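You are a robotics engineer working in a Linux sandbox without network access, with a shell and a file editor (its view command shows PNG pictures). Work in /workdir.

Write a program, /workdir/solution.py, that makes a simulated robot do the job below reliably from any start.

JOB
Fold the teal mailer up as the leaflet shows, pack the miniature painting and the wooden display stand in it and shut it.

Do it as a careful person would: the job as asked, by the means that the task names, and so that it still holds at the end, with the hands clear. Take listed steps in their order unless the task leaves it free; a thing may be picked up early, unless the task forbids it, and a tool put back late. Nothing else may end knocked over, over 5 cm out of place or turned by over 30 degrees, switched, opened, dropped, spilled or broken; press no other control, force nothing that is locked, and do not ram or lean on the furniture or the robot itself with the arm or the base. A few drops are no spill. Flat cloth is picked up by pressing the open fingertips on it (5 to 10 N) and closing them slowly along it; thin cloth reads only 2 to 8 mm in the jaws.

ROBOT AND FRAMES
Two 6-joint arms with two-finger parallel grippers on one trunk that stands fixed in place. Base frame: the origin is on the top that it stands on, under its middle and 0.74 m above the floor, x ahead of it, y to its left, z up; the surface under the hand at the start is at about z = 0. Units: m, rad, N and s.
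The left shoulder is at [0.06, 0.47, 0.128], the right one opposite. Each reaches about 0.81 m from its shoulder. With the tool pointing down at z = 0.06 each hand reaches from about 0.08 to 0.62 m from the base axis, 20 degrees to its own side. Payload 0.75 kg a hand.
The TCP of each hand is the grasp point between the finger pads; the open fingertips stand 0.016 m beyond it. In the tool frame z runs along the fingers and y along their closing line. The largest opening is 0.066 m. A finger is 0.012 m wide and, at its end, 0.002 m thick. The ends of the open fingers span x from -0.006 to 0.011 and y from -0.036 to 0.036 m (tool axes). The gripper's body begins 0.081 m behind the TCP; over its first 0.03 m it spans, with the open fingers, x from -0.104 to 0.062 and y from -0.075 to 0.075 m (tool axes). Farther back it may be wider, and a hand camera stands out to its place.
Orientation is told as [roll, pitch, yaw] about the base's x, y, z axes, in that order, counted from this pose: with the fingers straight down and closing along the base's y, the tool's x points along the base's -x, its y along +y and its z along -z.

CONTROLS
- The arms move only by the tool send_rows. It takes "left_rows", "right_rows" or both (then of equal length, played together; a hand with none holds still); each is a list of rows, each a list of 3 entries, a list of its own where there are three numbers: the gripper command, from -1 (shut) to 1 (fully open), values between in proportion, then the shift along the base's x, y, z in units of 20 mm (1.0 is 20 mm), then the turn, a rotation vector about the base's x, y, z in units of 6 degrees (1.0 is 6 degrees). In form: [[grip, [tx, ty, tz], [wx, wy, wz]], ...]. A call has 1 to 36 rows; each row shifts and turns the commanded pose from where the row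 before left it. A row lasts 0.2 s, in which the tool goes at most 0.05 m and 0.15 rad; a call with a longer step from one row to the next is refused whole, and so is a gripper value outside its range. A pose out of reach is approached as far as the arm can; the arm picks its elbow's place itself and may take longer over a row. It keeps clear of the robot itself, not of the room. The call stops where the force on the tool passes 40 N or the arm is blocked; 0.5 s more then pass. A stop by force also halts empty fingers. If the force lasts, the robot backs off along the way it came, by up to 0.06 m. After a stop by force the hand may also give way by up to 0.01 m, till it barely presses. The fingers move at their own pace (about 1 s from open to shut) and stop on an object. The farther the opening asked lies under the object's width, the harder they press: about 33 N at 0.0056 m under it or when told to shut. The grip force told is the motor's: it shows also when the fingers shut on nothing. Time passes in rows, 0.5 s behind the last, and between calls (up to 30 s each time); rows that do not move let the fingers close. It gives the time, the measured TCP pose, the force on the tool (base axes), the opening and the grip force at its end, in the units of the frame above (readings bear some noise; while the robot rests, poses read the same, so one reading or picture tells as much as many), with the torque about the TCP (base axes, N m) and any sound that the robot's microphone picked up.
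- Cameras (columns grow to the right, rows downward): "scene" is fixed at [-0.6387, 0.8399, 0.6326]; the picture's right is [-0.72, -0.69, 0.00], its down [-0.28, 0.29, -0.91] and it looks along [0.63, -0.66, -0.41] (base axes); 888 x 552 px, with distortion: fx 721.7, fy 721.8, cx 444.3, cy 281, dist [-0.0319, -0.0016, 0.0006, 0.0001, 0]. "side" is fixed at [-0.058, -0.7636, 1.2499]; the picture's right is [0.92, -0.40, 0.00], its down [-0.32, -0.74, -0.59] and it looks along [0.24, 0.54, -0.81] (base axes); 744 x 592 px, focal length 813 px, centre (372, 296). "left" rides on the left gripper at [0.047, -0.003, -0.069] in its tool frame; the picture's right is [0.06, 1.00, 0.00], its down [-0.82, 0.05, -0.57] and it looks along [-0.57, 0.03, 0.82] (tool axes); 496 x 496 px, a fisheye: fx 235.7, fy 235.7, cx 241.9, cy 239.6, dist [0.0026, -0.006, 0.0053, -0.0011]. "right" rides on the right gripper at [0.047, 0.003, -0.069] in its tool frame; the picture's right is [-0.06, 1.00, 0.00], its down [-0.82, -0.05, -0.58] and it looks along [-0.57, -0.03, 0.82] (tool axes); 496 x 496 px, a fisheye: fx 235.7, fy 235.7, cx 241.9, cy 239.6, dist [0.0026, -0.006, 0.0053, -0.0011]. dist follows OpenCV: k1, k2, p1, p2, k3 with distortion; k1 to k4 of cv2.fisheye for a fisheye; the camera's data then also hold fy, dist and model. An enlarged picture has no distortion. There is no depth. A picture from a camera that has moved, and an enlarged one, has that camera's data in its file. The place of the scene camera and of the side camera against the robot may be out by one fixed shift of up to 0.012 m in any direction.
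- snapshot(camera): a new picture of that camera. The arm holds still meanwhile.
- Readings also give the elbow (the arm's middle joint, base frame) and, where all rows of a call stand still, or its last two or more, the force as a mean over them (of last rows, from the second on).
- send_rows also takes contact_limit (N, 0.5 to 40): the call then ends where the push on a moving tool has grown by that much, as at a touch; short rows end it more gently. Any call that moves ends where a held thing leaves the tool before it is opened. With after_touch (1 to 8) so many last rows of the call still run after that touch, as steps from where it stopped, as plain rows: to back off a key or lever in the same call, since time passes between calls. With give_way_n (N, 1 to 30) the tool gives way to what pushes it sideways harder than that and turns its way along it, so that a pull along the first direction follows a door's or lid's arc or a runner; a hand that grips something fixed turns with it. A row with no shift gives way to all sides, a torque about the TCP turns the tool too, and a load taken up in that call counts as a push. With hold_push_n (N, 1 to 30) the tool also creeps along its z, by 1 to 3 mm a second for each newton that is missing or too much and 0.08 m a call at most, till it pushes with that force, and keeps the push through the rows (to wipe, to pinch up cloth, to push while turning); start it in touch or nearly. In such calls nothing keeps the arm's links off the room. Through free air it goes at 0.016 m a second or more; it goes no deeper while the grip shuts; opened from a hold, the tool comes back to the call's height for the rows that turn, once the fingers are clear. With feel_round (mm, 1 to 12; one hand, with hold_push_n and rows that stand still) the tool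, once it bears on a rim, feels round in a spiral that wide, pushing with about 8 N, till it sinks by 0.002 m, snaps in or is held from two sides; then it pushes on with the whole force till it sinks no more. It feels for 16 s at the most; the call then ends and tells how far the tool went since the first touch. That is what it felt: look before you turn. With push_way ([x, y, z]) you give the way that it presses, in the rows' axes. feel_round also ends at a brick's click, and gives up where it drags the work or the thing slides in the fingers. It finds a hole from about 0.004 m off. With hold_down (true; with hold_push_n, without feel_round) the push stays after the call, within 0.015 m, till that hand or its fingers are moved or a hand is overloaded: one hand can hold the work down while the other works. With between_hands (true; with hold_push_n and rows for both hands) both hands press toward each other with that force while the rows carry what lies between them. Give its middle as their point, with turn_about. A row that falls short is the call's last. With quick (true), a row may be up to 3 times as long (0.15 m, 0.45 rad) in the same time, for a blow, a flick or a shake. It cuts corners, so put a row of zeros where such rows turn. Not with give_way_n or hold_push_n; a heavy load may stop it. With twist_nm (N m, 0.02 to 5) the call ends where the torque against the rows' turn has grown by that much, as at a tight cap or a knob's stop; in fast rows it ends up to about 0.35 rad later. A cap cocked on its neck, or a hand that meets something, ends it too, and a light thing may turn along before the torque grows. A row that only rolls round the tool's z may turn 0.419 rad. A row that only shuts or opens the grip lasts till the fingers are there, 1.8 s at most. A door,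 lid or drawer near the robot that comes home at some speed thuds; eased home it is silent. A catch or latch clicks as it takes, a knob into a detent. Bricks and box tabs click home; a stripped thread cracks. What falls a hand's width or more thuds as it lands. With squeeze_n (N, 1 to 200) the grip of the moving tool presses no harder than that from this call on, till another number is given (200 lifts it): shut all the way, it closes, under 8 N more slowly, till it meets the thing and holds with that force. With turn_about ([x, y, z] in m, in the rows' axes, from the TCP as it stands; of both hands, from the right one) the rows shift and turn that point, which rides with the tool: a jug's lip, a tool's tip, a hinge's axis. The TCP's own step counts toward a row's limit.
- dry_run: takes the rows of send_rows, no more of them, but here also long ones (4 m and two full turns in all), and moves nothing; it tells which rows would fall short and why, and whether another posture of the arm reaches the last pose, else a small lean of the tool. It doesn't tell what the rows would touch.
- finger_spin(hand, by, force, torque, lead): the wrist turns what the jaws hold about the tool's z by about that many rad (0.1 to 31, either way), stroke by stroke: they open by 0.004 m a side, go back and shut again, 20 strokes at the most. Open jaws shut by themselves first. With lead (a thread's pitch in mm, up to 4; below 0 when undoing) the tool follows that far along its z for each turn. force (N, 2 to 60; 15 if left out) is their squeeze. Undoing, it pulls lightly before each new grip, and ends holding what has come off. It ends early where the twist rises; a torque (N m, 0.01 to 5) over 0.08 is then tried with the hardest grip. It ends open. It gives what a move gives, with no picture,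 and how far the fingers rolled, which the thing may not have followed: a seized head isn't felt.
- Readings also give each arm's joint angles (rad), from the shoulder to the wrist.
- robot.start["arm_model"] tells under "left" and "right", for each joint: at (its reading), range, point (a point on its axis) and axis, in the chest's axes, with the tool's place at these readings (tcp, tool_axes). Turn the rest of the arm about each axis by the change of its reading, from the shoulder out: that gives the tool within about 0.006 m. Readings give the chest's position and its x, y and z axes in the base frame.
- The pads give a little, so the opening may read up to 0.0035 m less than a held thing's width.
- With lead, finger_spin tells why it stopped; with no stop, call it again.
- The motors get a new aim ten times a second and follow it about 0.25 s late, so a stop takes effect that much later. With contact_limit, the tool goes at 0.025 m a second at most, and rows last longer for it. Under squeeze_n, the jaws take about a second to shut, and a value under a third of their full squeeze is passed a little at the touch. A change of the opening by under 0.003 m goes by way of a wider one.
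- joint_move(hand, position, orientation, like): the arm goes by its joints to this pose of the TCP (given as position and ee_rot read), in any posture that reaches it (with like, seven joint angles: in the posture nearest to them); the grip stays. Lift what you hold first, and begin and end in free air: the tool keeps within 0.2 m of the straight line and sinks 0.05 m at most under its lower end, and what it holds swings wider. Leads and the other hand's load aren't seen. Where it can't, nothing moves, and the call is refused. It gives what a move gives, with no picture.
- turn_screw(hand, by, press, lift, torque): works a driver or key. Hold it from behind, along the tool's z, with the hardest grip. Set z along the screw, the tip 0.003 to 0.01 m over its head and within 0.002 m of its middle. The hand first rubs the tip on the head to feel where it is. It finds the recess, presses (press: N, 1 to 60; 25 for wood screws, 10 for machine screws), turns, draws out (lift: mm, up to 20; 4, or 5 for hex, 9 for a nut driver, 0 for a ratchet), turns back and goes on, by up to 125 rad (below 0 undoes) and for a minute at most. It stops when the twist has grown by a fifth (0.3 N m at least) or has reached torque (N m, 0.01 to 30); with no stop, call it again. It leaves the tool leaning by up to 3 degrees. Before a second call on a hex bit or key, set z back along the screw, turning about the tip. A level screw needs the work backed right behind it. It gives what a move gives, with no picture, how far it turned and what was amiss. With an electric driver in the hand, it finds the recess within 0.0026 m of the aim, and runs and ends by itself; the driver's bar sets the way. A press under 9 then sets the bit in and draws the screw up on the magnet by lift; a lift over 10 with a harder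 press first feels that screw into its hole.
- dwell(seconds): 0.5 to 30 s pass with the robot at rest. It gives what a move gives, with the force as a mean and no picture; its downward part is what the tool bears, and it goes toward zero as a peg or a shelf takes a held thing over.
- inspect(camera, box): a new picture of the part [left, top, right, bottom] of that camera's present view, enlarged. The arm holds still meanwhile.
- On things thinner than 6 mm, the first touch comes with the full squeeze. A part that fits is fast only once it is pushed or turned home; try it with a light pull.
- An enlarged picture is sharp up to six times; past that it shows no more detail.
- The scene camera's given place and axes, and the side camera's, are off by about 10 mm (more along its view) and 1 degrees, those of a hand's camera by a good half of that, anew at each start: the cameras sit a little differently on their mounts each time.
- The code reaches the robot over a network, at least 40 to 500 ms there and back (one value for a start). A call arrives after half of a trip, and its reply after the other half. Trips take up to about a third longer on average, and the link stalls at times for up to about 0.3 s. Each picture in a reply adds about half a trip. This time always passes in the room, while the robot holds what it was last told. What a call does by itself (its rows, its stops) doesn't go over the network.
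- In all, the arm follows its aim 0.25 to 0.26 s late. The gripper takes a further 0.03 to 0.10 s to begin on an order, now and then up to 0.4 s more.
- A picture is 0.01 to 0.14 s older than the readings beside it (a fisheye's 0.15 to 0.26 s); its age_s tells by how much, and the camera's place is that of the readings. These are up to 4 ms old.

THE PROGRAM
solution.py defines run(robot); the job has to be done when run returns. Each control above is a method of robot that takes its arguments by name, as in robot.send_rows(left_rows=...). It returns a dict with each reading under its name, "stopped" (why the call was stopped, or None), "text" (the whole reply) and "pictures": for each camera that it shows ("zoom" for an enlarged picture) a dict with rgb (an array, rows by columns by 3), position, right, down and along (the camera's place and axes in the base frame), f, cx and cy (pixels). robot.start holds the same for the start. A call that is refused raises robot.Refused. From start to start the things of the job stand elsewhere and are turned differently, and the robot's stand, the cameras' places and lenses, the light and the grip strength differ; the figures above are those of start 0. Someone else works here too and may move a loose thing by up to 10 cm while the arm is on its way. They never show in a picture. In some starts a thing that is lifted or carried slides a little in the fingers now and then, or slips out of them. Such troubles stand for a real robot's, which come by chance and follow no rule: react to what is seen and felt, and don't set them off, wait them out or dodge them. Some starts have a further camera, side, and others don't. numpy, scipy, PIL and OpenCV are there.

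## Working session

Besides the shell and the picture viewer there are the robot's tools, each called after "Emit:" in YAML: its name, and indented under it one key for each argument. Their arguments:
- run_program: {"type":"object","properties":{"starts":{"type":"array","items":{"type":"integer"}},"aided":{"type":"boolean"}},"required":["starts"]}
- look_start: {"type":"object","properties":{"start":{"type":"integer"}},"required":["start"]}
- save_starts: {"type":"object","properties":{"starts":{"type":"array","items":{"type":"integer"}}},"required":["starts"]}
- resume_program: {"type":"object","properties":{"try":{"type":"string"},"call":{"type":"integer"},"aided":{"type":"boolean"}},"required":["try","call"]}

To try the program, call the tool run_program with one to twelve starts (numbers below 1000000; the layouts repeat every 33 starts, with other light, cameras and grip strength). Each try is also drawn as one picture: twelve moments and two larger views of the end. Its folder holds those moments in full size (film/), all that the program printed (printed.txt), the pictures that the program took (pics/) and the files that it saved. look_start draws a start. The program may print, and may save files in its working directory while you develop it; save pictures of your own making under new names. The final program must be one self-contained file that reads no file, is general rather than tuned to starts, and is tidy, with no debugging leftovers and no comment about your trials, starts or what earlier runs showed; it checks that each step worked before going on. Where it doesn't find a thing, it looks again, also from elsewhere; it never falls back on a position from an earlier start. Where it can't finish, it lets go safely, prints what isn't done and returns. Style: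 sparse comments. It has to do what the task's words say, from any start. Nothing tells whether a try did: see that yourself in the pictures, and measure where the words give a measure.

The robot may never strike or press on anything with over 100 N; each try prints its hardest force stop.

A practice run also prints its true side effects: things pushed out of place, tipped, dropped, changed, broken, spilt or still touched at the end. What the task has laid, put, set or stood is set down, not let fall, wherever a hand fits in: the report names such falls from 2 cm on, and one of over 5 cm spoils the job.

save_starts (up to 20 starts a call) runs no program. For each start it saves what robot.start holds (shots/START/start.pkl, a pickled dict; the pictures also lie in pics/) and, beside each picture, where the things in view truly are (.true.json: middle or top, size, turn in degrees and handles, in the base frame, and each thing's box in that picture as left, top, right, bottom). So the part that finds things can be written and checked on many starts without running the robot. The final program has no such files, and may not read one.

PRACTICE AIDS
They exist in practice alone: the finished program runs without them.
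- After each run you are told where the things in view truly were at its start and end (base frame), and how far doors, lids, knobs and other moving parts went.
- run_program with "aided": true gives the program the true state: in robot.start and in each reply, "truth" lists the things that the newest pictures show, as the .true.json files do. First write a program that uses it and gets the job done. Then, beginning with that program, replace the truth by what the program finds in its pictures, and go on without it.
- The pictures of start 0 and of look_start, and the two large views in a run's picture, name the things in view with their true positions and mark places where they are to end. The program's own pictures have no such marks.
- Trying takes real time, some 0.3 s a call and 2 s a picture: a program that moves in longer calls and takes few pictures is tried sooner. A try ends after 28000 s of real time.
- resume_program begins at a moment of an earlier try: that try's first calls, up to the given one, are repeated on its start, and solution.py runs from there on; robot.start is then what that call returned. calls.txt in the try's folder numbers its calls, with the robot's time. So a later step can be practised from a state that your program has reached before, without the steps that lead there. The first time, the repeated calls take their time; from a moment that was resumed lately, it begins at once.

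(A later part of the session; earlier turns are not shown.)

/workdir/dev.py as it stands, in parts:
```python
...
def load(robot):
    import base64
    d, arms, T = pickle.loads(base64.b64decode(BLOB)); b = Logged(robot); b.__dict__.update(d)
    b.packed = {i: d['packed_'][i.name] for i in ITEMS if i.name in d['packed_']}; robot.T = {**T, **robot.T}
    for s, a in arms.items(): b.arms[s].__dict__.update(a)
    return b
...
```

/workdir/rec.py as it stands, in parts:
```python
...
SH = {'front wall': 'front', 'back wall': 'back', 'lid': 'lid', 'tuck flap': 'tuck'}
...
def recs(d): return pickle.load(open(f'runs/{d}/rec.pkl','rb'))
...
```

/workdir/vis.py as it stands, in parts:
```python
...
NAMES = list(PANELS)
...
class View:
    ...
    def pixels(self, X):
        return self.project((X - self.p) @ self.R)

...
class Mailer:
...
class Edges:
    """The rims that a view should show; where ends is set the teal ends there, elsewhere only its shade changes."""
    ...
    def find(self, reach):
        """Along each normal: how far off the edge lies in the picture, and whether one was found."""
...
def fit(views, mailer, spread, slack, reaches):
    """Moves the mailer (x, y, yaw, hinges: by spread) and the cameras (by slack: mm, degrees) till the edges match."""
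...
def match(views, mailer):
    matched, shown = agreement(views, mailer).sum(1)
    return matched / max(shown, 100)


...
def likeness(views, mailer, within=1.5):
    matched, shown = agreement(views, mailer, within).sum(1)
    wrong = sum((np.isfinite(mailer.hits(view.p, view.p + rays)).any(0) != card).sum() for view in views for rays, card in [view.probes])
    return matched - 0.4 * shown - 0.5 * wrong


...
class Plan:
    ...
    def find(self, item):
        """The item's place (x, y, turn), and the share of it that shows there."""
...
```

```bash
cd /workdir; for d in runs/078_start4 runs/078_start19; do echo == $d; cut -c1-210 $d/log.txt; done
```

```text
== runs/078_start4
cal 25 [150.  -6.  14.] [ 4.5  0.1 -0.3] sights [0.2 0.3] [1.  0.2]
  survey painting [349. 304. -65.] [ 5. -1. -1.]
  survey display stand [ 212. -468.  -96.] [1. 0. 0.]
  drawn display stand [ 285. -459.  -96.]
> clear the workplace @46 M=150,-6,2,14,t0   
> clear the workplace @57    
> pry up the left wing @76 lw=10 M=151,-13,2,12,t0   
77 L[207 132 54] e[2 0 1] F[-2 4 0] w58.0  
78 L[204 128 8] e[-1 0 0] F[1 -1 2] w58.0  
79 L[204 127 4] e[-1 1 0] F[0 3 13] w58.2  
80 L[205 122 3] e[0 2 0] F[-3 5 2] w58.2  
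81 L[205 122 3] e[0 2 0] F[-1 3 24] w57.9  
82 L[205 122 3] e[0 2 0] F[-3 6 24] w58.3  
83 L[205 122 3] e[0 2 0] F[-2 4 25] w58.3  
84 L[205 122 2] e[0 2 0] F[-1 4 23] w58.0  
85 L[205 121 2] e[0 2 0] F[-3 7 23] w58.0  
86 L[205 121 2] e[0 1 0] F[-3 8 23] w57.4  
87 L[205 115 22] e[0 2 -3] F[-3 8 20] w50.2 lw=56 
88 dwell lw=57
89 L[206 115 26] e[1 2 2] F[-1 3 11] w63.7 lw=28 M=152,-16,2,12,t0 
90 L[204 113 73] e[-1 0 -1] F[3 -6 -1] w65.4 M=152,-17,2,11,t0 
> pry up the left wing @95    
> lift the lid @111 B=34 lw=33 M=151,-17,2,11,t0   
112 L[1 102 74] e[1 2 2] F[0 4 -1] w0.2 R[ 1 -103 72] e[1 -3 -1] F[-2 -4 0] w0.0  
113 L[0 90 10] e[0 1 -1] F[-1 1 1] w0.2 R[0 -88 12] e[0 1 0] F[1 1 2] w0.0  
114 L[-1 90 3] e[-1 2 0] F[0 5 12] w0.2 R[0 -88 4] e[0 0 0] F[0 -3 11] w0.0  
115 L[-1 90 3] e[-1 2 0] F[1 6 15] w0.2 R[0 -88 4] e[0 0 0] F[1 -3 12] w0.0  
116 L[-8 88 4] e[-8 0 0] F[-2 -4 3] w0.2 R[-7 -89 3] e[-7 -1 -1] F[-4 -5 11] w0.0 B=33 M=155,-16,2,11,t0 
117 L[-4 88 4] e[-4 0 0] F[-1 -2 2] w0.2 R[-8 -87 3] e[-8 1 -1] F[-5 -3 10] w0.0 B=32 M=164,-10,2,10,t0 
118 L[-13 85 3] e[-13 -3 1] F[-6 5 9] w0.2 R[-9 -87 3] e[-9 1 -1] F[-4 -4 8] w0.0 M=171,-7,2,10,t0 
119 L[-14 83 4] e[-14 -5 1] F[-5 0 8] w0.2 R[-6 -87 3] e[-6 1 -1] F[-4 -4 8] w0.0 B=31 M=183,-4,2,8,t0 
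120 L[-14 81 4] e[-14 -7 1] F[-5 2 8] w0.2 R[-7 -87 3] e[-7 1 0] F[-4 -3 10] w0.0 M=194,-1,2,6,t0 
121 L[-14 80 4] e[-14 -8 2] F[-7 2 9] w0.2 R[-8 -88 3] e[-8 0 0] F[-4 -4 8] w0.0 B=30 M=206,4,2,3,t0 
122 L[1 86 4] e[-13 -10 2] F[-7 -1 11] w0.2 R[-2 -86 3] e[-10 2 0] F[-3 -1 6] w0.0 M=215,6,2,1,t0 
123 L[14 105 70] e[0 -3 -1] F[0 -1 -2] w0.2 R[ 5 -100 72] e[-2 0 -1] F[-1 0 -3] w0.0 lw=32 M=218,7,2,1,t0 
> drag @128    
129 L[-1 101 71] e[-1 1 -1] F[-2 3 -1] w0.0 R[-1 -103 70] e[-1 -3 -2] F[-2 -3 0] w0.0  
130 L[0 89 13] e[0 0 1] F[0 0 1] w0.0 R[0 -87 14] e[0 3 2] F[0 1 2] w0.0  
131 L[0 88 3] e[0 0 0] F[0 1 14] w0.0 R[-1 -88 3] e[-1 0 0] F[1 0 12] w0.0  
132 L[0 88 3] e[0 0 0] F[-1 2 15] w0.0 R[-1 -88 3] e[-1 0 0] F[0 0 13] w0.0  
133 L[-9 86 3] e[-9 -2 0] F[-5 2 8] w0.0 R[-4 -89 3] e[-4 -1 0] F[-5 -8 12] w0.0 M=220,8,2,0,t0 
134 L[-12 83 3] e[-12 -5 0] F[-8 6 14] w0.0 R[-4 -89 3] e[-4 -1 -1] F[-5 -9 13] w0.0 M=226,11,2,-1,t0 
135 L[0 85 4] e[-12 -7 0] F[-8 3 10] w0.0 R[0 -87 3] e[-4 0 -1] F[-3 -4 9] w0.0 B=31 M=234,12,2,-3,t0 
136 L[12 105 71] e[0 0 -1] F[0 0 -3] w0.0 R[5 -99 72] e[0 0 -1] F[-1 1 -2] w0.0 M=235,12,2,-3,t0 
> drag @141    
> raise the front wall @157 F=24 M=238,11,2,-4,t0   
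> fold up the back wall @174 B=71 Lid=1 lw=31   
> fold up the front wall @193 F=88 B=70 lfe=-19 rfe=-19 M=239,11,2,-5,t0   
> fold in the left ears @222 F=84 B=62 lfe=76 lbe=76 M=238,8,2,-4,t0   
> fold in the right ears @250 F=81 Lid=0 lfe=74 rfe=79 rbe=78 M=237,8,2,-4,t0   
> raise the left wall @265 F=88 lfe=84 lo=44 lt=1 li=1 ro=1 M=236,9,2,-4,t0  {lfe: -9} 
285 L[0 102 14] e[0 -1 0] F[-2 4 0] w13.4 F=86 B=91 Lid=5 lfe=90 lbe=90 lo=90 lt=80 li=99 lw=26 rfe=78 ro=0 M=236,5,2,-5,t0  heard: click, click
> lock the left wall @292 Lid=2 M=233,5,2,-5,t0   
> raise the right wall @307 F=87 B=87 Lid=1 rfe=84 rbe=84 ro=45 rt=1 ri=1  {rfe: -6} 
> lock the right wall @332 rfe=90 rbe=90 ro=90 rt=78 ri=101 M=234,6,2,-5,t0   
  survey painting [349. 304. -65.] [ 5. -1. -1.]
  spot painting [349. 304. -65.] [ 7. -2. -1.]
  packed painting [ 2. 34.] 1 35.19250078695527
> pack the painting @364 M=234,7,2,-5,t0   
  survey display stand [ 285. -459.  -96.] [3. 0. 0.]
  packed display stand [ -0. -34.] -1 -33.10580891389874
> pack the display stand @396 rt=79   
> bend the wings @409 Lid=0 lw=53 ri=100 rw=52 M=233,8,2,-5,t0   
> bend the tuck @427 B=86 Lid=1 T=55 M=235,9,2,-4,t0   
432 L[-68 61 45] e[0 -1 0] F[-2 9 30] w2.2 F=88 M=235,8,2,-4,t0 
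> crease the right wing @444 B=87 Lid=2 lt=82 li=98 rw=89 M=238,10,2,-3,t0   
455 R[-71 -104 108] e[-1 2 -1] F[1 4 -1] w36.4 B=86 Lid=0 lw=88 rt=81 ri=98 M=238,8,2,-4,t0  heard: click, click
> crease the left wing @460    
> shut the lid @481 B=91 Lid=91 T=88 lw=89 M=239,6,2,-3,t0   
DONE 1068.2 F=88 B=91 Lid=91 T=88 lfe=90 lbe=90 lo=90 lt=82 li=98 lw=89 rfe=90 rbe=90 ro=90 rt=81 ri=98 rw=89 M=239,6,2,-3,t0
== runs/078_start19
cal 24 [140.  33.   7.] [ 6.3 -1.5 -0.4] sights [0.7 0.3] [0.6 0.4]
  survey painting [317. 462. -65.] [10. -3. -1.]
  survey display stand [  65. -286.   -4.] [ 4. -2.  4.]
> clear the workplace @35 M=140,33,2,7,t0   
44 L[206 124 2] e[1 4 0] F[-5 10 29] w54.6 M=140,34,2,7,t0 
> pry up the left wing @53 lw=22 M=141,29,2,6,t0   
> lift the lid @69 B=32 lw=27 M=141,28,2,5,t0   
70 L[1 99 69] e[1 -1 -4] F[0 4 0] w0.0 R[ 1 -100 70] e[1 0 -2] F[-2 -4 0] w0.1  
71 L[-2 88 12] e[-2 -1 0] F[0 0 1] w0.0 R[-2 -90 13] e[-2 -1 2] F[-1 -1 2] w0.1  
72 L[-1 90 4] e[-1 2 0] F[1 -2 7] w0.0 R[0 -87 4] e[0 1 1] F[1 -1 15] w0.1  
73 L[-1 90 4] e[-1 2 0] F[0 0 7] w0.0 R[0 -87 4] e[0 1 0] F[1 2 10] w0.1  
74 L[-11 88 4] e[-11 0 1] F[-4 2 4] w0.0 R[-9 -88 4] e[-9 0 0] F[-5 -7 9] w0.1 M=145,29,1,5,t0 
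75 L[-13 88 4] e[-13 0 1] F[-7 5 11] w0.0 R[-9 -87 4] e[-9 1 0] F[-5 -5 9] w0.1 B=30 M=156,31,2,4,t0 
76 L[-9 88 4] e[-9 0 1] F[-6 5 8] w0.0 R[-9 -86 4] e[-9 2 0] F[-4 -5 9] w0.1 M=169,34,2,3,t0 
77 L[-9 89 4] e[-9 1 1] F[-5 3 6] w0.0 R[-9 -85 4] e[-9 3 0] F[-5 -6 11] w0.1 B=29 M=180,37,2,2,t0 
78 L[-10 88 4] e[-10 0 1] F[-6 3 9] w0.0 R[-9 -86 4] e[-9 2 0] F[-5 -4 9] w0.1 M=192,39,2,1,t0 
79 L[-10 88 4] e[-10 0 1] F[-6 3 12] w0.0 R[-11 -86 3] e[-11 2 0] F[-5 -7 12] w0.1 B=30 M=203,41,2,0,t0 
80 L[-9 86 4] e[-9 -2 1] F[-7 3 10] w0.0 R[-10 -85 4] e[-10 3 0] F[-5 -4 8] w0.1 B=32 M=216,44,2,-2,t0 
81 L[1 88 4] e[-8 -2 1] F[-5 2 6] w0.0 R[-3 -85 3] e[-13 5 0] F[-5 -3 9] w0.1 B=34 M=224,44,2,-3,t0 
82 L[8 103 73] e[-1 1 2] F[0 0 -2] w0.0 R[ 9 -102 73] e[-1 1 1] F[0 0 -3] w0.1 B=35 M=225,44,2,-3,t0 
> drag @87    
> raise the front wall @103 F=22 B=32 rw=1 M=229,44,2,-4,t0   
> fold up the back wall @120 B=72 Lid=1 lw=24 M=228,45,2,-3,t0   
> fold up the front wall @139 F=87 lfe=-21 rfe=-21 M=229,46,2,-4,t0   
> fold in the left ears @168 F=82 B=65 lfe=78 lbe=78 M=230,46,2,-4,t0   
> fold in the right ears @197 F=83 Lid=0 rfe=76 rbe=77 M=231,48,2,-4,t0   
> raise the left wall @212 F=86 lfe=83 lo=45 lt=1 li=1 M=231,50,2,-4,t0   
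231 L[1 101 14] e[1 -4 1] F[1 -3 19] w8.4 B=90 Lid=6 lfe=90 lbe=90 lo=90 lt=80 li=100 lw=21 M=232,45,2,-4,t0  heard: click, click
> lock the left wall @239 Lid=1 lt=81 li=98 M=230,45,2,-5,t0  {lt: -35} 
> raise the right wall @254 B=86 rfe=83 rbe=89 ro=45 rt=1 ri=1 M=231,46,2,-4,t0  {lt: -36, rfe: -8, rbe: -10} 
271 R[ 0 -104 15] e[0 1 2] F[0 4 17] w8.6 F=87 rfe=90 rbe=90 ro=90 rt=80 ri=100 M=233,47,2,-5,t0  heard: click, click
> lock the right wall @279 rt=81 ri=98 M=232,48,2,-6,t0  {lt: -37, ri: 7} 
  survey painting [317. 462. -65.] [10. -3. -1.]
  spot painting [317. 462. -65.] [10. -3. -3.]
  spot painting [317. 462. -65.] [10. -3. -1.]
  spot painting [236.  80.  -5.] [ 7. -2. -3.]
  packed painting [ 1. 33.] 1 33.012653792959725
> pack the painting @311 M=232,47,2,-6,t0  {lt: -36, ri: 7} 
  survey display stand [  65. -286.   -4.] [ 4. -2. -2.]
  spot display stand [230.  15. 174.] [ 6. -2.  0.]
  packed display stand [ -0. -36.] 0 -29.918906356281997
> pack the display stand @342 M=234,51,2,-6,t0  {lt: -36, ri: 7} 
> bend the wings @355 Lid=0 lw=53 rw=52 M=231,50,2,-7,t0  {lt: -36, ri: 7} 
> bend the tuck @373 Lid=2 T=55 M=232,51,2,-7,t0  {lt: -36, ri: 7} 
> crease the right wing @389 Lid=1 rw=89 M=236,51,2,-6,t0  {lt: -36, ri: 7} 
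> crease the left wing @405 Lid=0 lw=91 rt=83 ri=96 M=239,46,2,-5,t0  {lt: -35, ri: 9} 
416 R[-29 12 92] e[9 2 15] F[-1 0 3] w50.7 B=90 Lid=69 T=100 lt=82 M=250,46,2,-5,t0 stopped in row 2 (right hand): the held thing left the tool; the commanded 
> shut the lid @426 Lid=92 T=87 M=242,42,2,-5,t0  {lt: -35, ri: 9} 
DONE 931.9 F=87 B=90 Lid=92 T=87 lfe=90 lbe=90 lo=90 lt=82 li=98 lw=91 rfe=90 rbe=90 ro=90 rt=83 ri=96 rw=89 M=242,42,2,-5,t0
```

```bash
cd /workdir; for d in runs/078_start20 runs/078_start21; do echo == $d; grep -v '^[0-9]* [LR]\[.*w[0-9.]* *[A-Za-z=0-9,. -]*$' $d/log.txt | cut -c1-210; done
```

```text
== runs/078_start20
cal 25 [170. -38.  16.] [-3.  -1.7  0.7] sights [0.6 0.6] [1.6 0.3]
  survey painting [236. 222. -22.] [-5. -3. -2.]
  survey display stand [  76. -289.   -6.] [-1. -2.  0.]
  aside painting [346. 312. -39.] [240.  14.   0.]
> clear the workplace @52 M=170,-38,2,16,t0   
> clear the workplace @63    
> pry up the left wing @82 lw=22 M=171,-43,2,15,t0   
> lift the lid @98 B=38 Lid=1 lw=29 M=171,-44,2,15,t0   
110 L[-6 84 3] e[-19 -9 4] F[1 0 4] w0.0 R[-1 -86 5] e[-4 -1 -1] F[1 1 -1] w0.5 M=232,10,2,4,t0 stopped in row 3 (right hand): the force on the tool passed its limit at 40
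a hand was stopped on its way
> drag @119    
> drag @131    
> raise the front wall @147 F=21 B=31 Lid=0 lfe=-1 M=249,14,2,-3,t0   
> fold up the back wall @164 B=71 Lid=1 lw=28 M=249,15,2,-3,t0   
> fold up the front wall @183 F=89 lfe=-22 rfe=-22   
> fold in the left ears @212 F=82 B=64 lfe=76 lbe=78 M=247,12,2,-3,t0   
> fold in the right ears @239 F=83 B=65 rfe=79 rbe=82 M=246,11,2,-3,t0   
> raise the left wall @254 F=87 B=64 lfe=84 lo=45 lt=1 li=1 lw=27 rfe=78 M=245,11,2,-2,t0  {lfe: -7} 
273 L[0 103 14] e[0 -2 1] F[3 -7 18] w8.8 F=86 B=91 Lid=5 lfe=90 lbe=90 lo=90 lt=80 li=100 lw=22 M=245,8,2,-3,t0  heard: click, click
> lock the left wall @281 Lid=1 lt=81 li=98 M=244,8,2,-3,t0  {li: 7} 
> raise the right wall @296 F=87 B=89 lw=23 rfe=84 rbe=86 ro=45 rt=1 ri=1 M=242,7,2,-2,t0  {li: 7, rfe: -6} 
313 R[ 2 -104 14] e[2 1 1] F[0 2 18] w8.9 rfe=90 rbe=90 ro=90 rt=81 ri=99 M=240,7,2,-3,t0  heard: click, click
> lock the right wall @321 lt=85 li=95 rt=82 ri=98 M=244,12,2,-4,t0  {li: 10} 
  survey painting [346. 312. -39.] [-4. -3. -3.]
  packed painting [-0. 35.] 0 35.93528997641395
> pack the painting @353 M=244,14,2,-4,t0  {li: 10} 
  survey display stand [  76. -289.   -6.] [-1. -2.  0.]
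  packed display stand [ -0. -36.] 0 -31.943009175588642
> pack the display stand @384 M=245,17,2,-4,t0  {li: 10} 
> bend the wings @397 Lid=0 lw=53 rw=52 M=245,19,2,-4,t0  {li: 10} 
> bend the tuck @415 T=57 M=244,18,2,-4,t0  {li: 11} 
> crease the right wing @431 li=94 lw=52 rw=89 M=245,21,2,-4,t0  {li: 11} 
> crease the left wing @447 Lid=-1 T=56 lw=89 rt=84 ri=95 M=246,18,2,-4,t0  {li: 11} 
456 R[3 8 118] e[35 -2 27] F[0 -1 0] w52.9 B=91 Lid=21 T=104 M=231,16,2,-4,t0 stopped in row 8 (right hand): the held thing left the tool; the commanded 
461 R[-8 11 130] e[42 1 57] F[-1 -2 -1] w42.7 Lid=0 T=130 M=182,10,15,9,t7 stopped in row 6 (right hand): the force on the tool passed its limit at 42
a hand was stopped on its way
> shut the lid @470 Lid=5 T=58 M=199,-11,2,7,t0  {li: 11, rt: -4} 
> slide @480   {li: 11, rt: -4} 
489 R[-16 8 100] e[16 -2 9] F[-1 0 0] w53.4 Lid=55 T=122 M=248,12,1,-5,t0 stopped in row 9 (right hand): the held thing left the tool; the commanded 
491 R[-20 12 101] e[18 2 24] F[0 2 3] w48.3 Lid=58 T=120 M=250,15,1,-6,t0 stopped in row 2 (right hand): the held thing left the tool; the commanded 
> shut the lid @501 Lid=91 T=89 lw=89 M=238,11,2,-6,t0  {li: 10, rt: -4} 
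DONE 1084.3 F=87 B=91 Lid=91 T=89 lfe=90 lbe=90 lo=90 lt=85 li=94 lw=89 rfe=90 rbe=90 ro=90 rt=84 ri=95 rw=89 M=238,11,2,-6,t0
== runs/078_start21
6 L[51 166 55] e[11 -4 5] F[-1 -3 0] w65.9 R[38 -169 51] e[-2 1 1] F[4 2 -2] w66.0 M=165,68,2,23,t0  left hand out of reach, approached as far as the arm can: row 5 (row 5: the arm would meet the robot's body; 
cal 25 [165.  68.  23.] [-5.3 -0.6  0.2] sights [0.5 0.4] [0.7 0.2]
  survey painting [ 392.  443. -167.] [-5. -2. -1.]
  survey display stand [  51. -308.    8.] [-3. -1. -2.]
  drawn display stand [  44. -243.    8.]
> clear the workplace @46    
> clear the workplace @57    
> pry up the left wing @76 lw=22 M=167,63,2,22,t0   
> lift the lid @92 B=36 Lid=1 lw=31 M=167,61,2,21,t0   
> drag @110    
> drag @122    
> raise the front wall @138 F=23 B=34 Lid=0 rw=1 M=250,18,2,0,t0   
> fold up the back wall @155 B=70 Lid=1 lw=30 M=250,19,2,0,t0   
> fold up the front wall @174 F=89 lfe=-23 rfe=-23 M=250,18,2,0,t0   
> fold in the left ears @203 F=81 B=63 lfe=81 lbe=81 lw=29 M=254,11,2,-3,t0   
> fold in the right ears @232 F=82 B=62 Lid=0 rfe=76 rbe=78 M=253,13,2,-3,t0   
> raise the left wall @247 F=88 lfe=84 lo=44 lt=1 li=1 ro=1 M=254,13,2,-2,t0   
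> lock the left wall @274 F=86 B=91 Lid=1 lfe=90 lbe=90 lo=90 lt=80 li=99 lw=24 ro=0 M=256,11,2,-3,t0  {li: 6} 
> raise the right wall @289 F=88 B=84 rfe=84 rbe=89 ro=44 rt=1 ri=1 M=259,9,2,-3,t0  {li: 6, rfe: -8, rbe: -10} 
305 R[ 1 -104 18] e[1 1 4] F[1 4 1] w8.6 rfe=90 rbe=90 ro=90 rt=71 ri=109 M=260,8,2,-3,t0  heard: click, click
307 R[ 0 -104 14] e[0 -1 0] F[-1 -5 0] w13.0 rt=81 ri=98  heard: click, click
> lock the right wall @314 lt=82 li=97 M=265,11,2,-4,t0  {li: 7} 
  survey painting [ 392.  443. -167.] [-5. -2. -1.]
the painting is not where it was
> pack the painting @333 Lid=0  {li: 7} 
  packed painting [ 2. 33.] 0 31.009981941019134
> pack the painting @364   {li: 7} 
  survey display stand [  44. -243.    8.] [-2. -3. -2.]
  packed display stand [  2. -36.] -1 -29.942312218417303
> pack the display stand @395 M=266,13,2,-4,t0  {li: 7} 
> bend the wings @408 lw=54 rw=52 M=268,12,2,-5,t0  {li: 7} 
> bend the tuck @426 Lid=1 T=55  {li: 8} 
> crease the right wing @442 Lid=-1 lt=83 li=96 rw=89 M=269,14,2,-4,t0  {li: 8} m0.75
> crease the left wing @458 Lid=0 lw=88 rt=83 ri=96 M=271,9,2,-5,t0  {li: 8} 
> slide @468 Lid=1 M=245,16,2,-4,t0  {li: 8} 
> shut the lid @489   {li: 8} 
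DONE 1137.3 F=88 B=90 Lid=92 T=88 lfe=90 lbe=90 lo=90 lt=83 li=96 lw=89 rfe=90 rbe=90 ro=90 rt=83 ri=96 rw=89 M=244,13,2,-4,t0
```

```bash
cd /workdir; grep -E '^1(0|1|2)[0-9] ' runs/078_start20/log.txt | cut -c1-150 | head -16; grep -E '^4[5-9][0-9] ' runs/078_start20/log.txt | cut -c1-190; python3 - <<'E'
import pickle,numpy as np
R=pickle.load(open('runs/078_start21/rec.pkl','rb'))
for r in R:
    if r['kind'] in('spot','survey') and 310<r['call']<350: print(r['kind'], r['call'], r['T']['miniature painting']['centre'], r['T']['miniature painting']['yaw'], r.get('near'))
E
```

```text
100 L[0 89 11] e[0 -1 0] F[1 -1 2] w0.0 R[0 -92 14] e[0 -3 3] F[0 1 2] w0.5  
101 L[1 90 3] e[1 2 -1] F[0 0 8] w0.0 R[-2 -90 4] e[-2 -2 0] F[-4 -5 16] w0.5 M=172,-43,2,15,t0 
102 L[1 90 3] e[1 2 0] F[0 1 10] w0.0 R[-2 -90 4] e[-2 -2 0] F[-3 -6 17] w0.5  
103 L[-8 89 3] e[-8 1 0] F[-3 -1 5] w0.0 R[-3 -89 4] e[-3 -1 -1] F[-5 -8 14] w0.5 B=36 M=177,-36,2,14,t0 
104 L[-9 88 3] e[-9 0 1] F[-3 -5 5] w0.0 R[-3 -89 4] e[-3 -1 -1] F[-4 -5 11] w0.5 B=35 M=186,-28,2,13,t0 
105 L[-9 88 3] e[-9 0 2] F[-1 -4 2] w0.0 R[-3 -89 4] e[-3 -1 -1] F[-4 -4 9] w0.5 B=34 M=194,-21,1,11,t0 
106 L[-7 87 3] e[-7 -1 2] F[-2 -5 4] w0.0 R[-3 -89 4] e[-3 -1 -1] F[-4 -6 12] w0.5 M=203,-13,2,10,t0 
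107 L[-5 88 3] e[-5 0 3] F[-1 -3 2] w0.0 R[-3 -89 4] e[-3 -1 -1] F[-4 -6 10] w0.5 M=212,-5,2,8,t0 
108 L[-6 87 4] e[-6 -1 3] F[-1 -1 4] w0.0 R[-2 -89 4] e[-2 -1 -1] F[-3 -6 13] w0.5 M=221,3,2,6,t0 
109 L[-13 83 3] e[-13 -5 4] F[-9 5 16] w0.0 R[-3 -91 4] e[-3 -3 -2] F[-6 -12 15] w0.5 M=227,8,2,5,t0 
110 L[-6 84 3] e[-19 -9 4] F[1 0 4] w0.0 R[-1 -86 5] e[-4 -1 -1] F[1 1 -1] w0.5 M=232,10,2,4,t0 stopped in row 3 (right hand): the force on the tool p
111 L[-5 82 6] e[1 -3 3] F[0 0 -1] w22.9 M=232,15,2,4,t0 
112 L[-5 99 106] e[0 -3 4] F[0 -1 -2] w22.9  
113 R[0 -84 6] e[1 2 2] F[0 -1 0] w23.8 M=231,10,2,4,t0 
114 R[ 2 -100 107] e[2 2 4] F[0 1 -3] w23.8  
120 L[0 101 72] e[0 0 0] F[-1 3 1] w0.0 R[ 0 -100 73] e[0 0 1] F[-3 -3 0] w0.0  
456 R[3 8 118] e[35 -2 27] F[0 -1 0] w52.9 B=91 Lid=21 T=104 M=231,16,2,-4,t0 stopped in row 8 (right hand): the held thing left the tool; the commanded 
461 R[-8 11 130] e[42 1 57] F[-1 -2 -1] w42.7 Lid=0 T=130 M=182,10,15,9,t7 stopped in row 6 (right hand): the force on the tool passed its limit at 42
471 L[-71 98 95] e[-2 0 0] F[1 0 1] w32.4  
472 L[-67 63 47] e[1 1 0] F[0 3 1] w32.4 lw=91 
473 L[-67 61 47] e[1 -1 0] F[0 4 2] w2.6 M=199,-12,2,7,t0 
474 L[-68 61 47] e[0 -1 0] F[0 -3 0] w2.6 lw=89 M=243,13,2,-5,t0 
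475 L[-67 107 107] e[2 1 -1] F[3 -3 -1] w36.7 lw=88 M=243,14,2,-5,t0 
489 R[-16 8 100] e[16 -2 9] F[-1 0 0] w53.4 Lid=55 T=122 M=248,12,1,-5,t0 stopped in row 9 (right hand): the held thing left the tool; the commanded 
491 R[-20 12 101] e[18 2 24] F[0 2 3] w48.3 Lid=58 T=120 M=250,15,1,-6,t0 stopped in row 2 (right hand): the held thing left the tool; the commanded 
survey 318 [0.392, 0.443, 0.008] -167.0 None
spot 323 [0.392, 0.443, 0.008] -167.0 [387 441  12]
spot 326 [0.434, 0.412, 0.008] -171.0 [387 442  12]
survey 337 [0.434, 0.412, 0.008] -171.0 None
spot 342 [0.434, 0.412, 0.008] -171.0 [429 411   6]
spot 345 [0.434, 0.412, 0.008] -171.0 [429 411   8]
```

View /workdir/runs/078_start20/film.png

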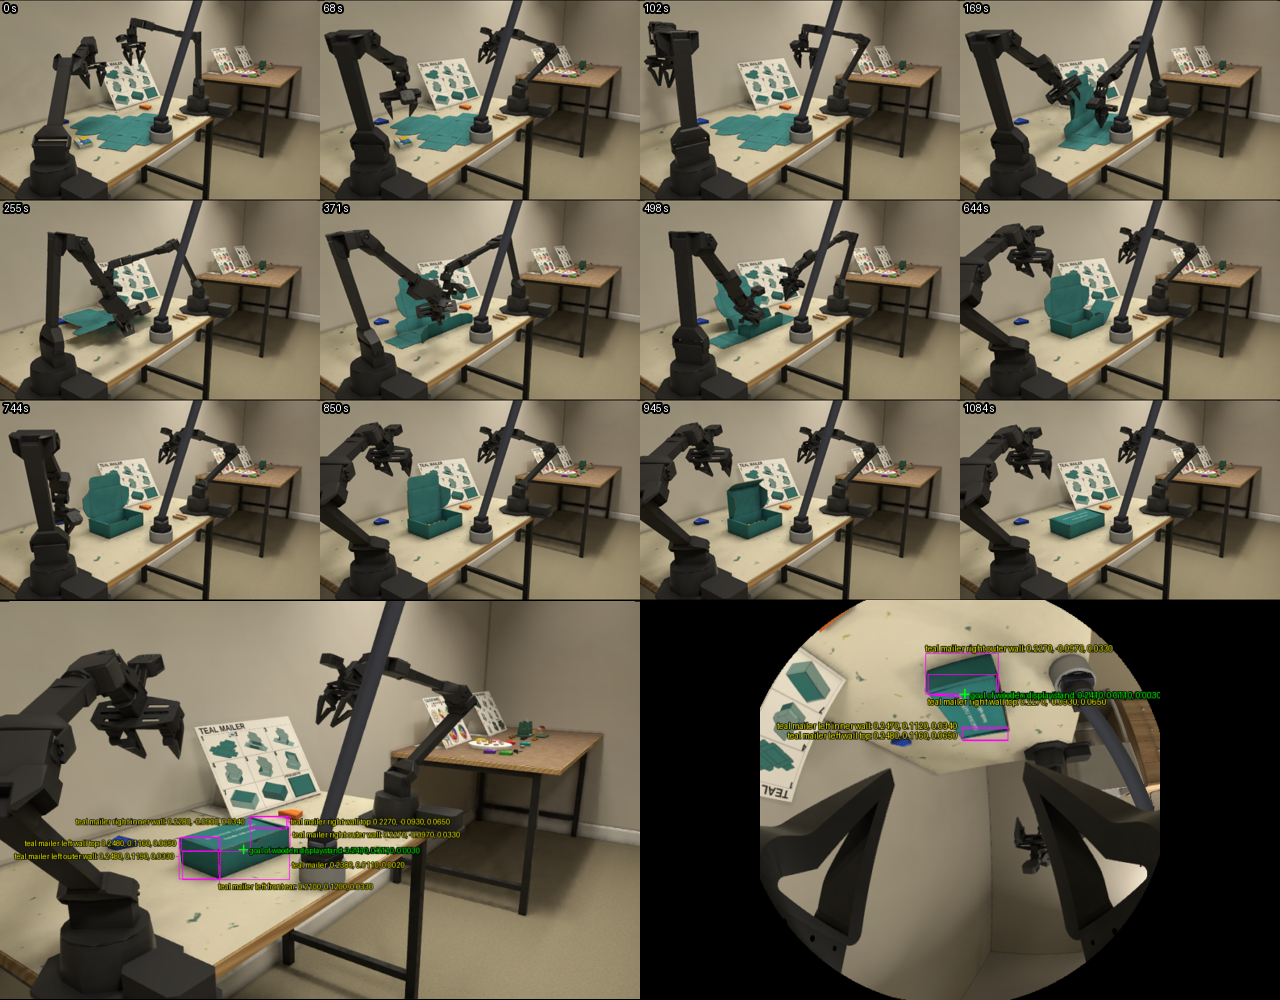

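```bash
cd /workdir; cat v1.py | head -30; cat rec.py; grep -i -m5 'click' runs/078_start19/calls.txt; head -c 600 runs/078_start19/calls.txt; ls runs/078_start19 | head -50 | tr '\n' ' '
```

```text
from rec import *
import sys
def corrections(L):
    corr={}; r=L[0]; m=Mailer(*truth(r))
    for s in (1,-1):
        v=view(r,s); p,R=v.p,v.R; fit([v],m,np.zeros(3+len(NAMES)),(2,1),(10,6,4,3)); corr[s]=(v.p-p,v.R@R.T)
    return corr
def views(r,corr):
    V=[view(r,s) for s in (1,-1)]
    for v,s in zip(V,(1,-1)): v.p,v.R=v.p+corr[s][0],corr[s][1]@v.R
    return V
def crop(v,m,k=3,half=100):
    c=v.pixels(m.centre+np.array([[20,0,70.]]))[0].round().astype(int)
    im=cv2.copyMakeBorder(v.pic['rgb'],half,half,half,half,0)[c[1]:c[1]+2*half,c[0]:c[0]+2*half]
    im=cv2.resize(im,None,fx=k,fy=k,interpolation=cv2.INTER_CUBIC)
    e=Edges(v,m); d,f=e.find(2.5); ok=f&(abs(d)<1.5)
    for q,o,en in zip((e.px-c+half+.5)*k-.5,ok,e.ends): cv2.circle(im,tuple(q.round().astype(int)),1,((255,255,0) if en else (0,255,255)) if o else (255,0,0) if en else (255,0,255),-1)
    return im[::-1,::-1]
if __name__=='__main__':
    L=[r for r in recs(sys.argv[1]) if r['kind']=='look']; corr=corrections(L); R={r['name']:r for r in L}; ims=[]
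    for n in sys.argv[2:]:
        V=views(R[n],corr); m=fit(V,Mailer(*truth(R[n])),[5,5,2]+[0]*len(NAMES),(.3,.1),(6,4,3))[0]
        ims.append(np.vstack([crop(v,m,4,90) for v in V]))
    cv2.imwrite('/tmp/a.png',np.hstack(ims)[...,::-1])
import pickle, cv2, numpy as np
from job import *
SH = {'front wall': 'front', 'back wall': 'back', 'lid': 'lid', 'tuck flap': 'tuck'}
for _s, _n in HANDS.items():
    for _a, _b in {'front ear': 'frontear', 'back ear': 'backear', 'outer wall': 'outer', 'wall top': 'top', 'inner wall': 'inner', 'lid wing': 'wing'}.items():
        SH[_n + ' ' + _a] = (_b, _s)
def short(k):
    return {'front': 'F', 'back': 'B', 'lid': 'Lid', 'tuck': 'T'}[k] if isinstance(k, str) else 'lr'[k[1] < 0] + {'frontear': 'fe', 'backear': 'be', 'outer': 'o', 'top': 't', 'inner': 'i', 'wing': 'w'}[k[0]]
def recs(d): return pickle.load(open(f'runs/{d}/rec.pkl','rb'))
def view(r,s):
    png,pic,cam=r[s]; v=View(dict(pic,rgb=cv2.imdecode(png,1))); v.p,v.R=cam; return v
def truth(r):
    T=r['T']; m=T['teal mailer']
    return np.array([*m['centre'][:2],0])*1000+r['dc'], (m['yaw']+270)%360-180+r['dy'], {v:T.get('teal mailer '+k,{'now':0})['now'] for k,v in SH.items()}
1 3.1 s send_rows
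2 4.2 s dwell
3 4.3 s snapshot
4 4.5 s snapshot
5 8.1 s send_rows
6 9.2 s dwell
7 9.3 s snapshot
8 9.6 s snapshot
9 14.7 s send_rows
10 15.8 s dwell
11 15.9 s snapshot
12 16.2 s snapshot
13 19.3 s send_rows
14 20.4 s dwell
15 20.5 s snapshot
16 20.8 s snapshot
17 30.4 s send_rows
18 31.5 s dwell
19 31.6 s snapshot
20 31.9 s snapshot
21 39.6 s send_rows
22 40.8 s dwell
23 40.9 s snapshot
24 41.1 s snapshot
25 45.3 s send_rows
26 46.5 s dwell
27 46.6 s snapshot
28 46.8 s snapshot
29 48.9 s dry_run
30 49.1 s dry_run
31 51.7 s send_rows
32 52.8 s dwell
33 52.9 s snapshot
34 53.1 calls.txt film film.png log.txt pics printed.txt rec.pkl s103.pkl s120.pkl s139.pkl s168.pkl s197.pkl s212.pkl s239.pkl s24.pkl s254.pkl s279.pkl s311.pkl s342.pkl s35.pkl s355.pkl s373.pkl s389.pkl s405.pkl s426.pkl s53.pkl s69.pkl s87.pkl solution.py 
```

```bash
cd /workdir; cat > r2.py <<'E'
from rec import *
import sys
np.set_printoptions(precision=1, suppress=True, linewidth=200)
def views(r):
    V = []
    for png, pic, p, R in r['views']:
        v = View(dict(pic, rgb=cv2.imdecode(png, 1))); v.p, v.R = p, R; V.append(v)
    return V
def truth(r):
    T = r['T']; m = T['teal mailer']; d = r['d']
    return Mailer(np.array([*m['centre'][:2], 0]) * 1000 + [*d[:2], 0], (m['yaw'] + 270) % 360 - 180 + d[2], {v: T.get('teal mailer ' + k, {'now': 0})['now'] for k, v in SH.items()})
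def looks(d): return [r for r in recs(d) if r['kind'] == 'look']
def at(d, call): return min(looks(d), key=lambda r: abs(r['call'] - call))
def crop(v, m, k=3, half=100, marks=True):
    c = v.pixels(m.centre + np.array([[20, 0, 60.]]))[0].round().astype(int)
    im = cv2.copyMakeBorder(v.pic['rgb'], half, half, half, half, 0)[c[1]:c[1] + 2 * half, c[0]:c[0] + 2 * half]
    im = cv2.resize(im, None, fx=k, fy=k, interpolation=cv2.INTER_CUBIC)
    e = Edges(v, m); d, f = e.find(2.5); ok = f & (abs(d) < 1.5)
    for q, o, en in zip((e.px - c + half + .5) * k - .5, ok, e.ends) if marks else (): cv2.circle(im, tuple(q.round().astype(int)), 1, ((255, 255, 0) if en else (0, 255, 255)) if o else (255, 0, 0) if en else (255, 0, 255), -1)
    return im[::-1, ::-1]
if __name__ == '__main__':
    r = at(sys.argv[1], int(sys.argv[2])); V = views(r); ms = [Mailer(*r['found']), fit(views(r), truth(r), [5, 5, 2] + [0] * len(NAMES), (.01, .01), (6, 4, 3))[0]]
    print(r['name'], r['call'], [round(likeness(V, m)) for m in ms], [round(match(V, m), 2) for m in ms])
    cv2.imwrite('/tmp/a.png', np.vstack([np.hstack([crop(v, m, 3, 80) for m in ms] + [crop(v, ms[0], 3, 80, False)]) for v in V])[..., ::-1])
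E
python3 r2.py 078_start19 239
```

```text
lock the left wall 239 [336, 324] [np.float64(0.87), np.float64(0.87)]
```

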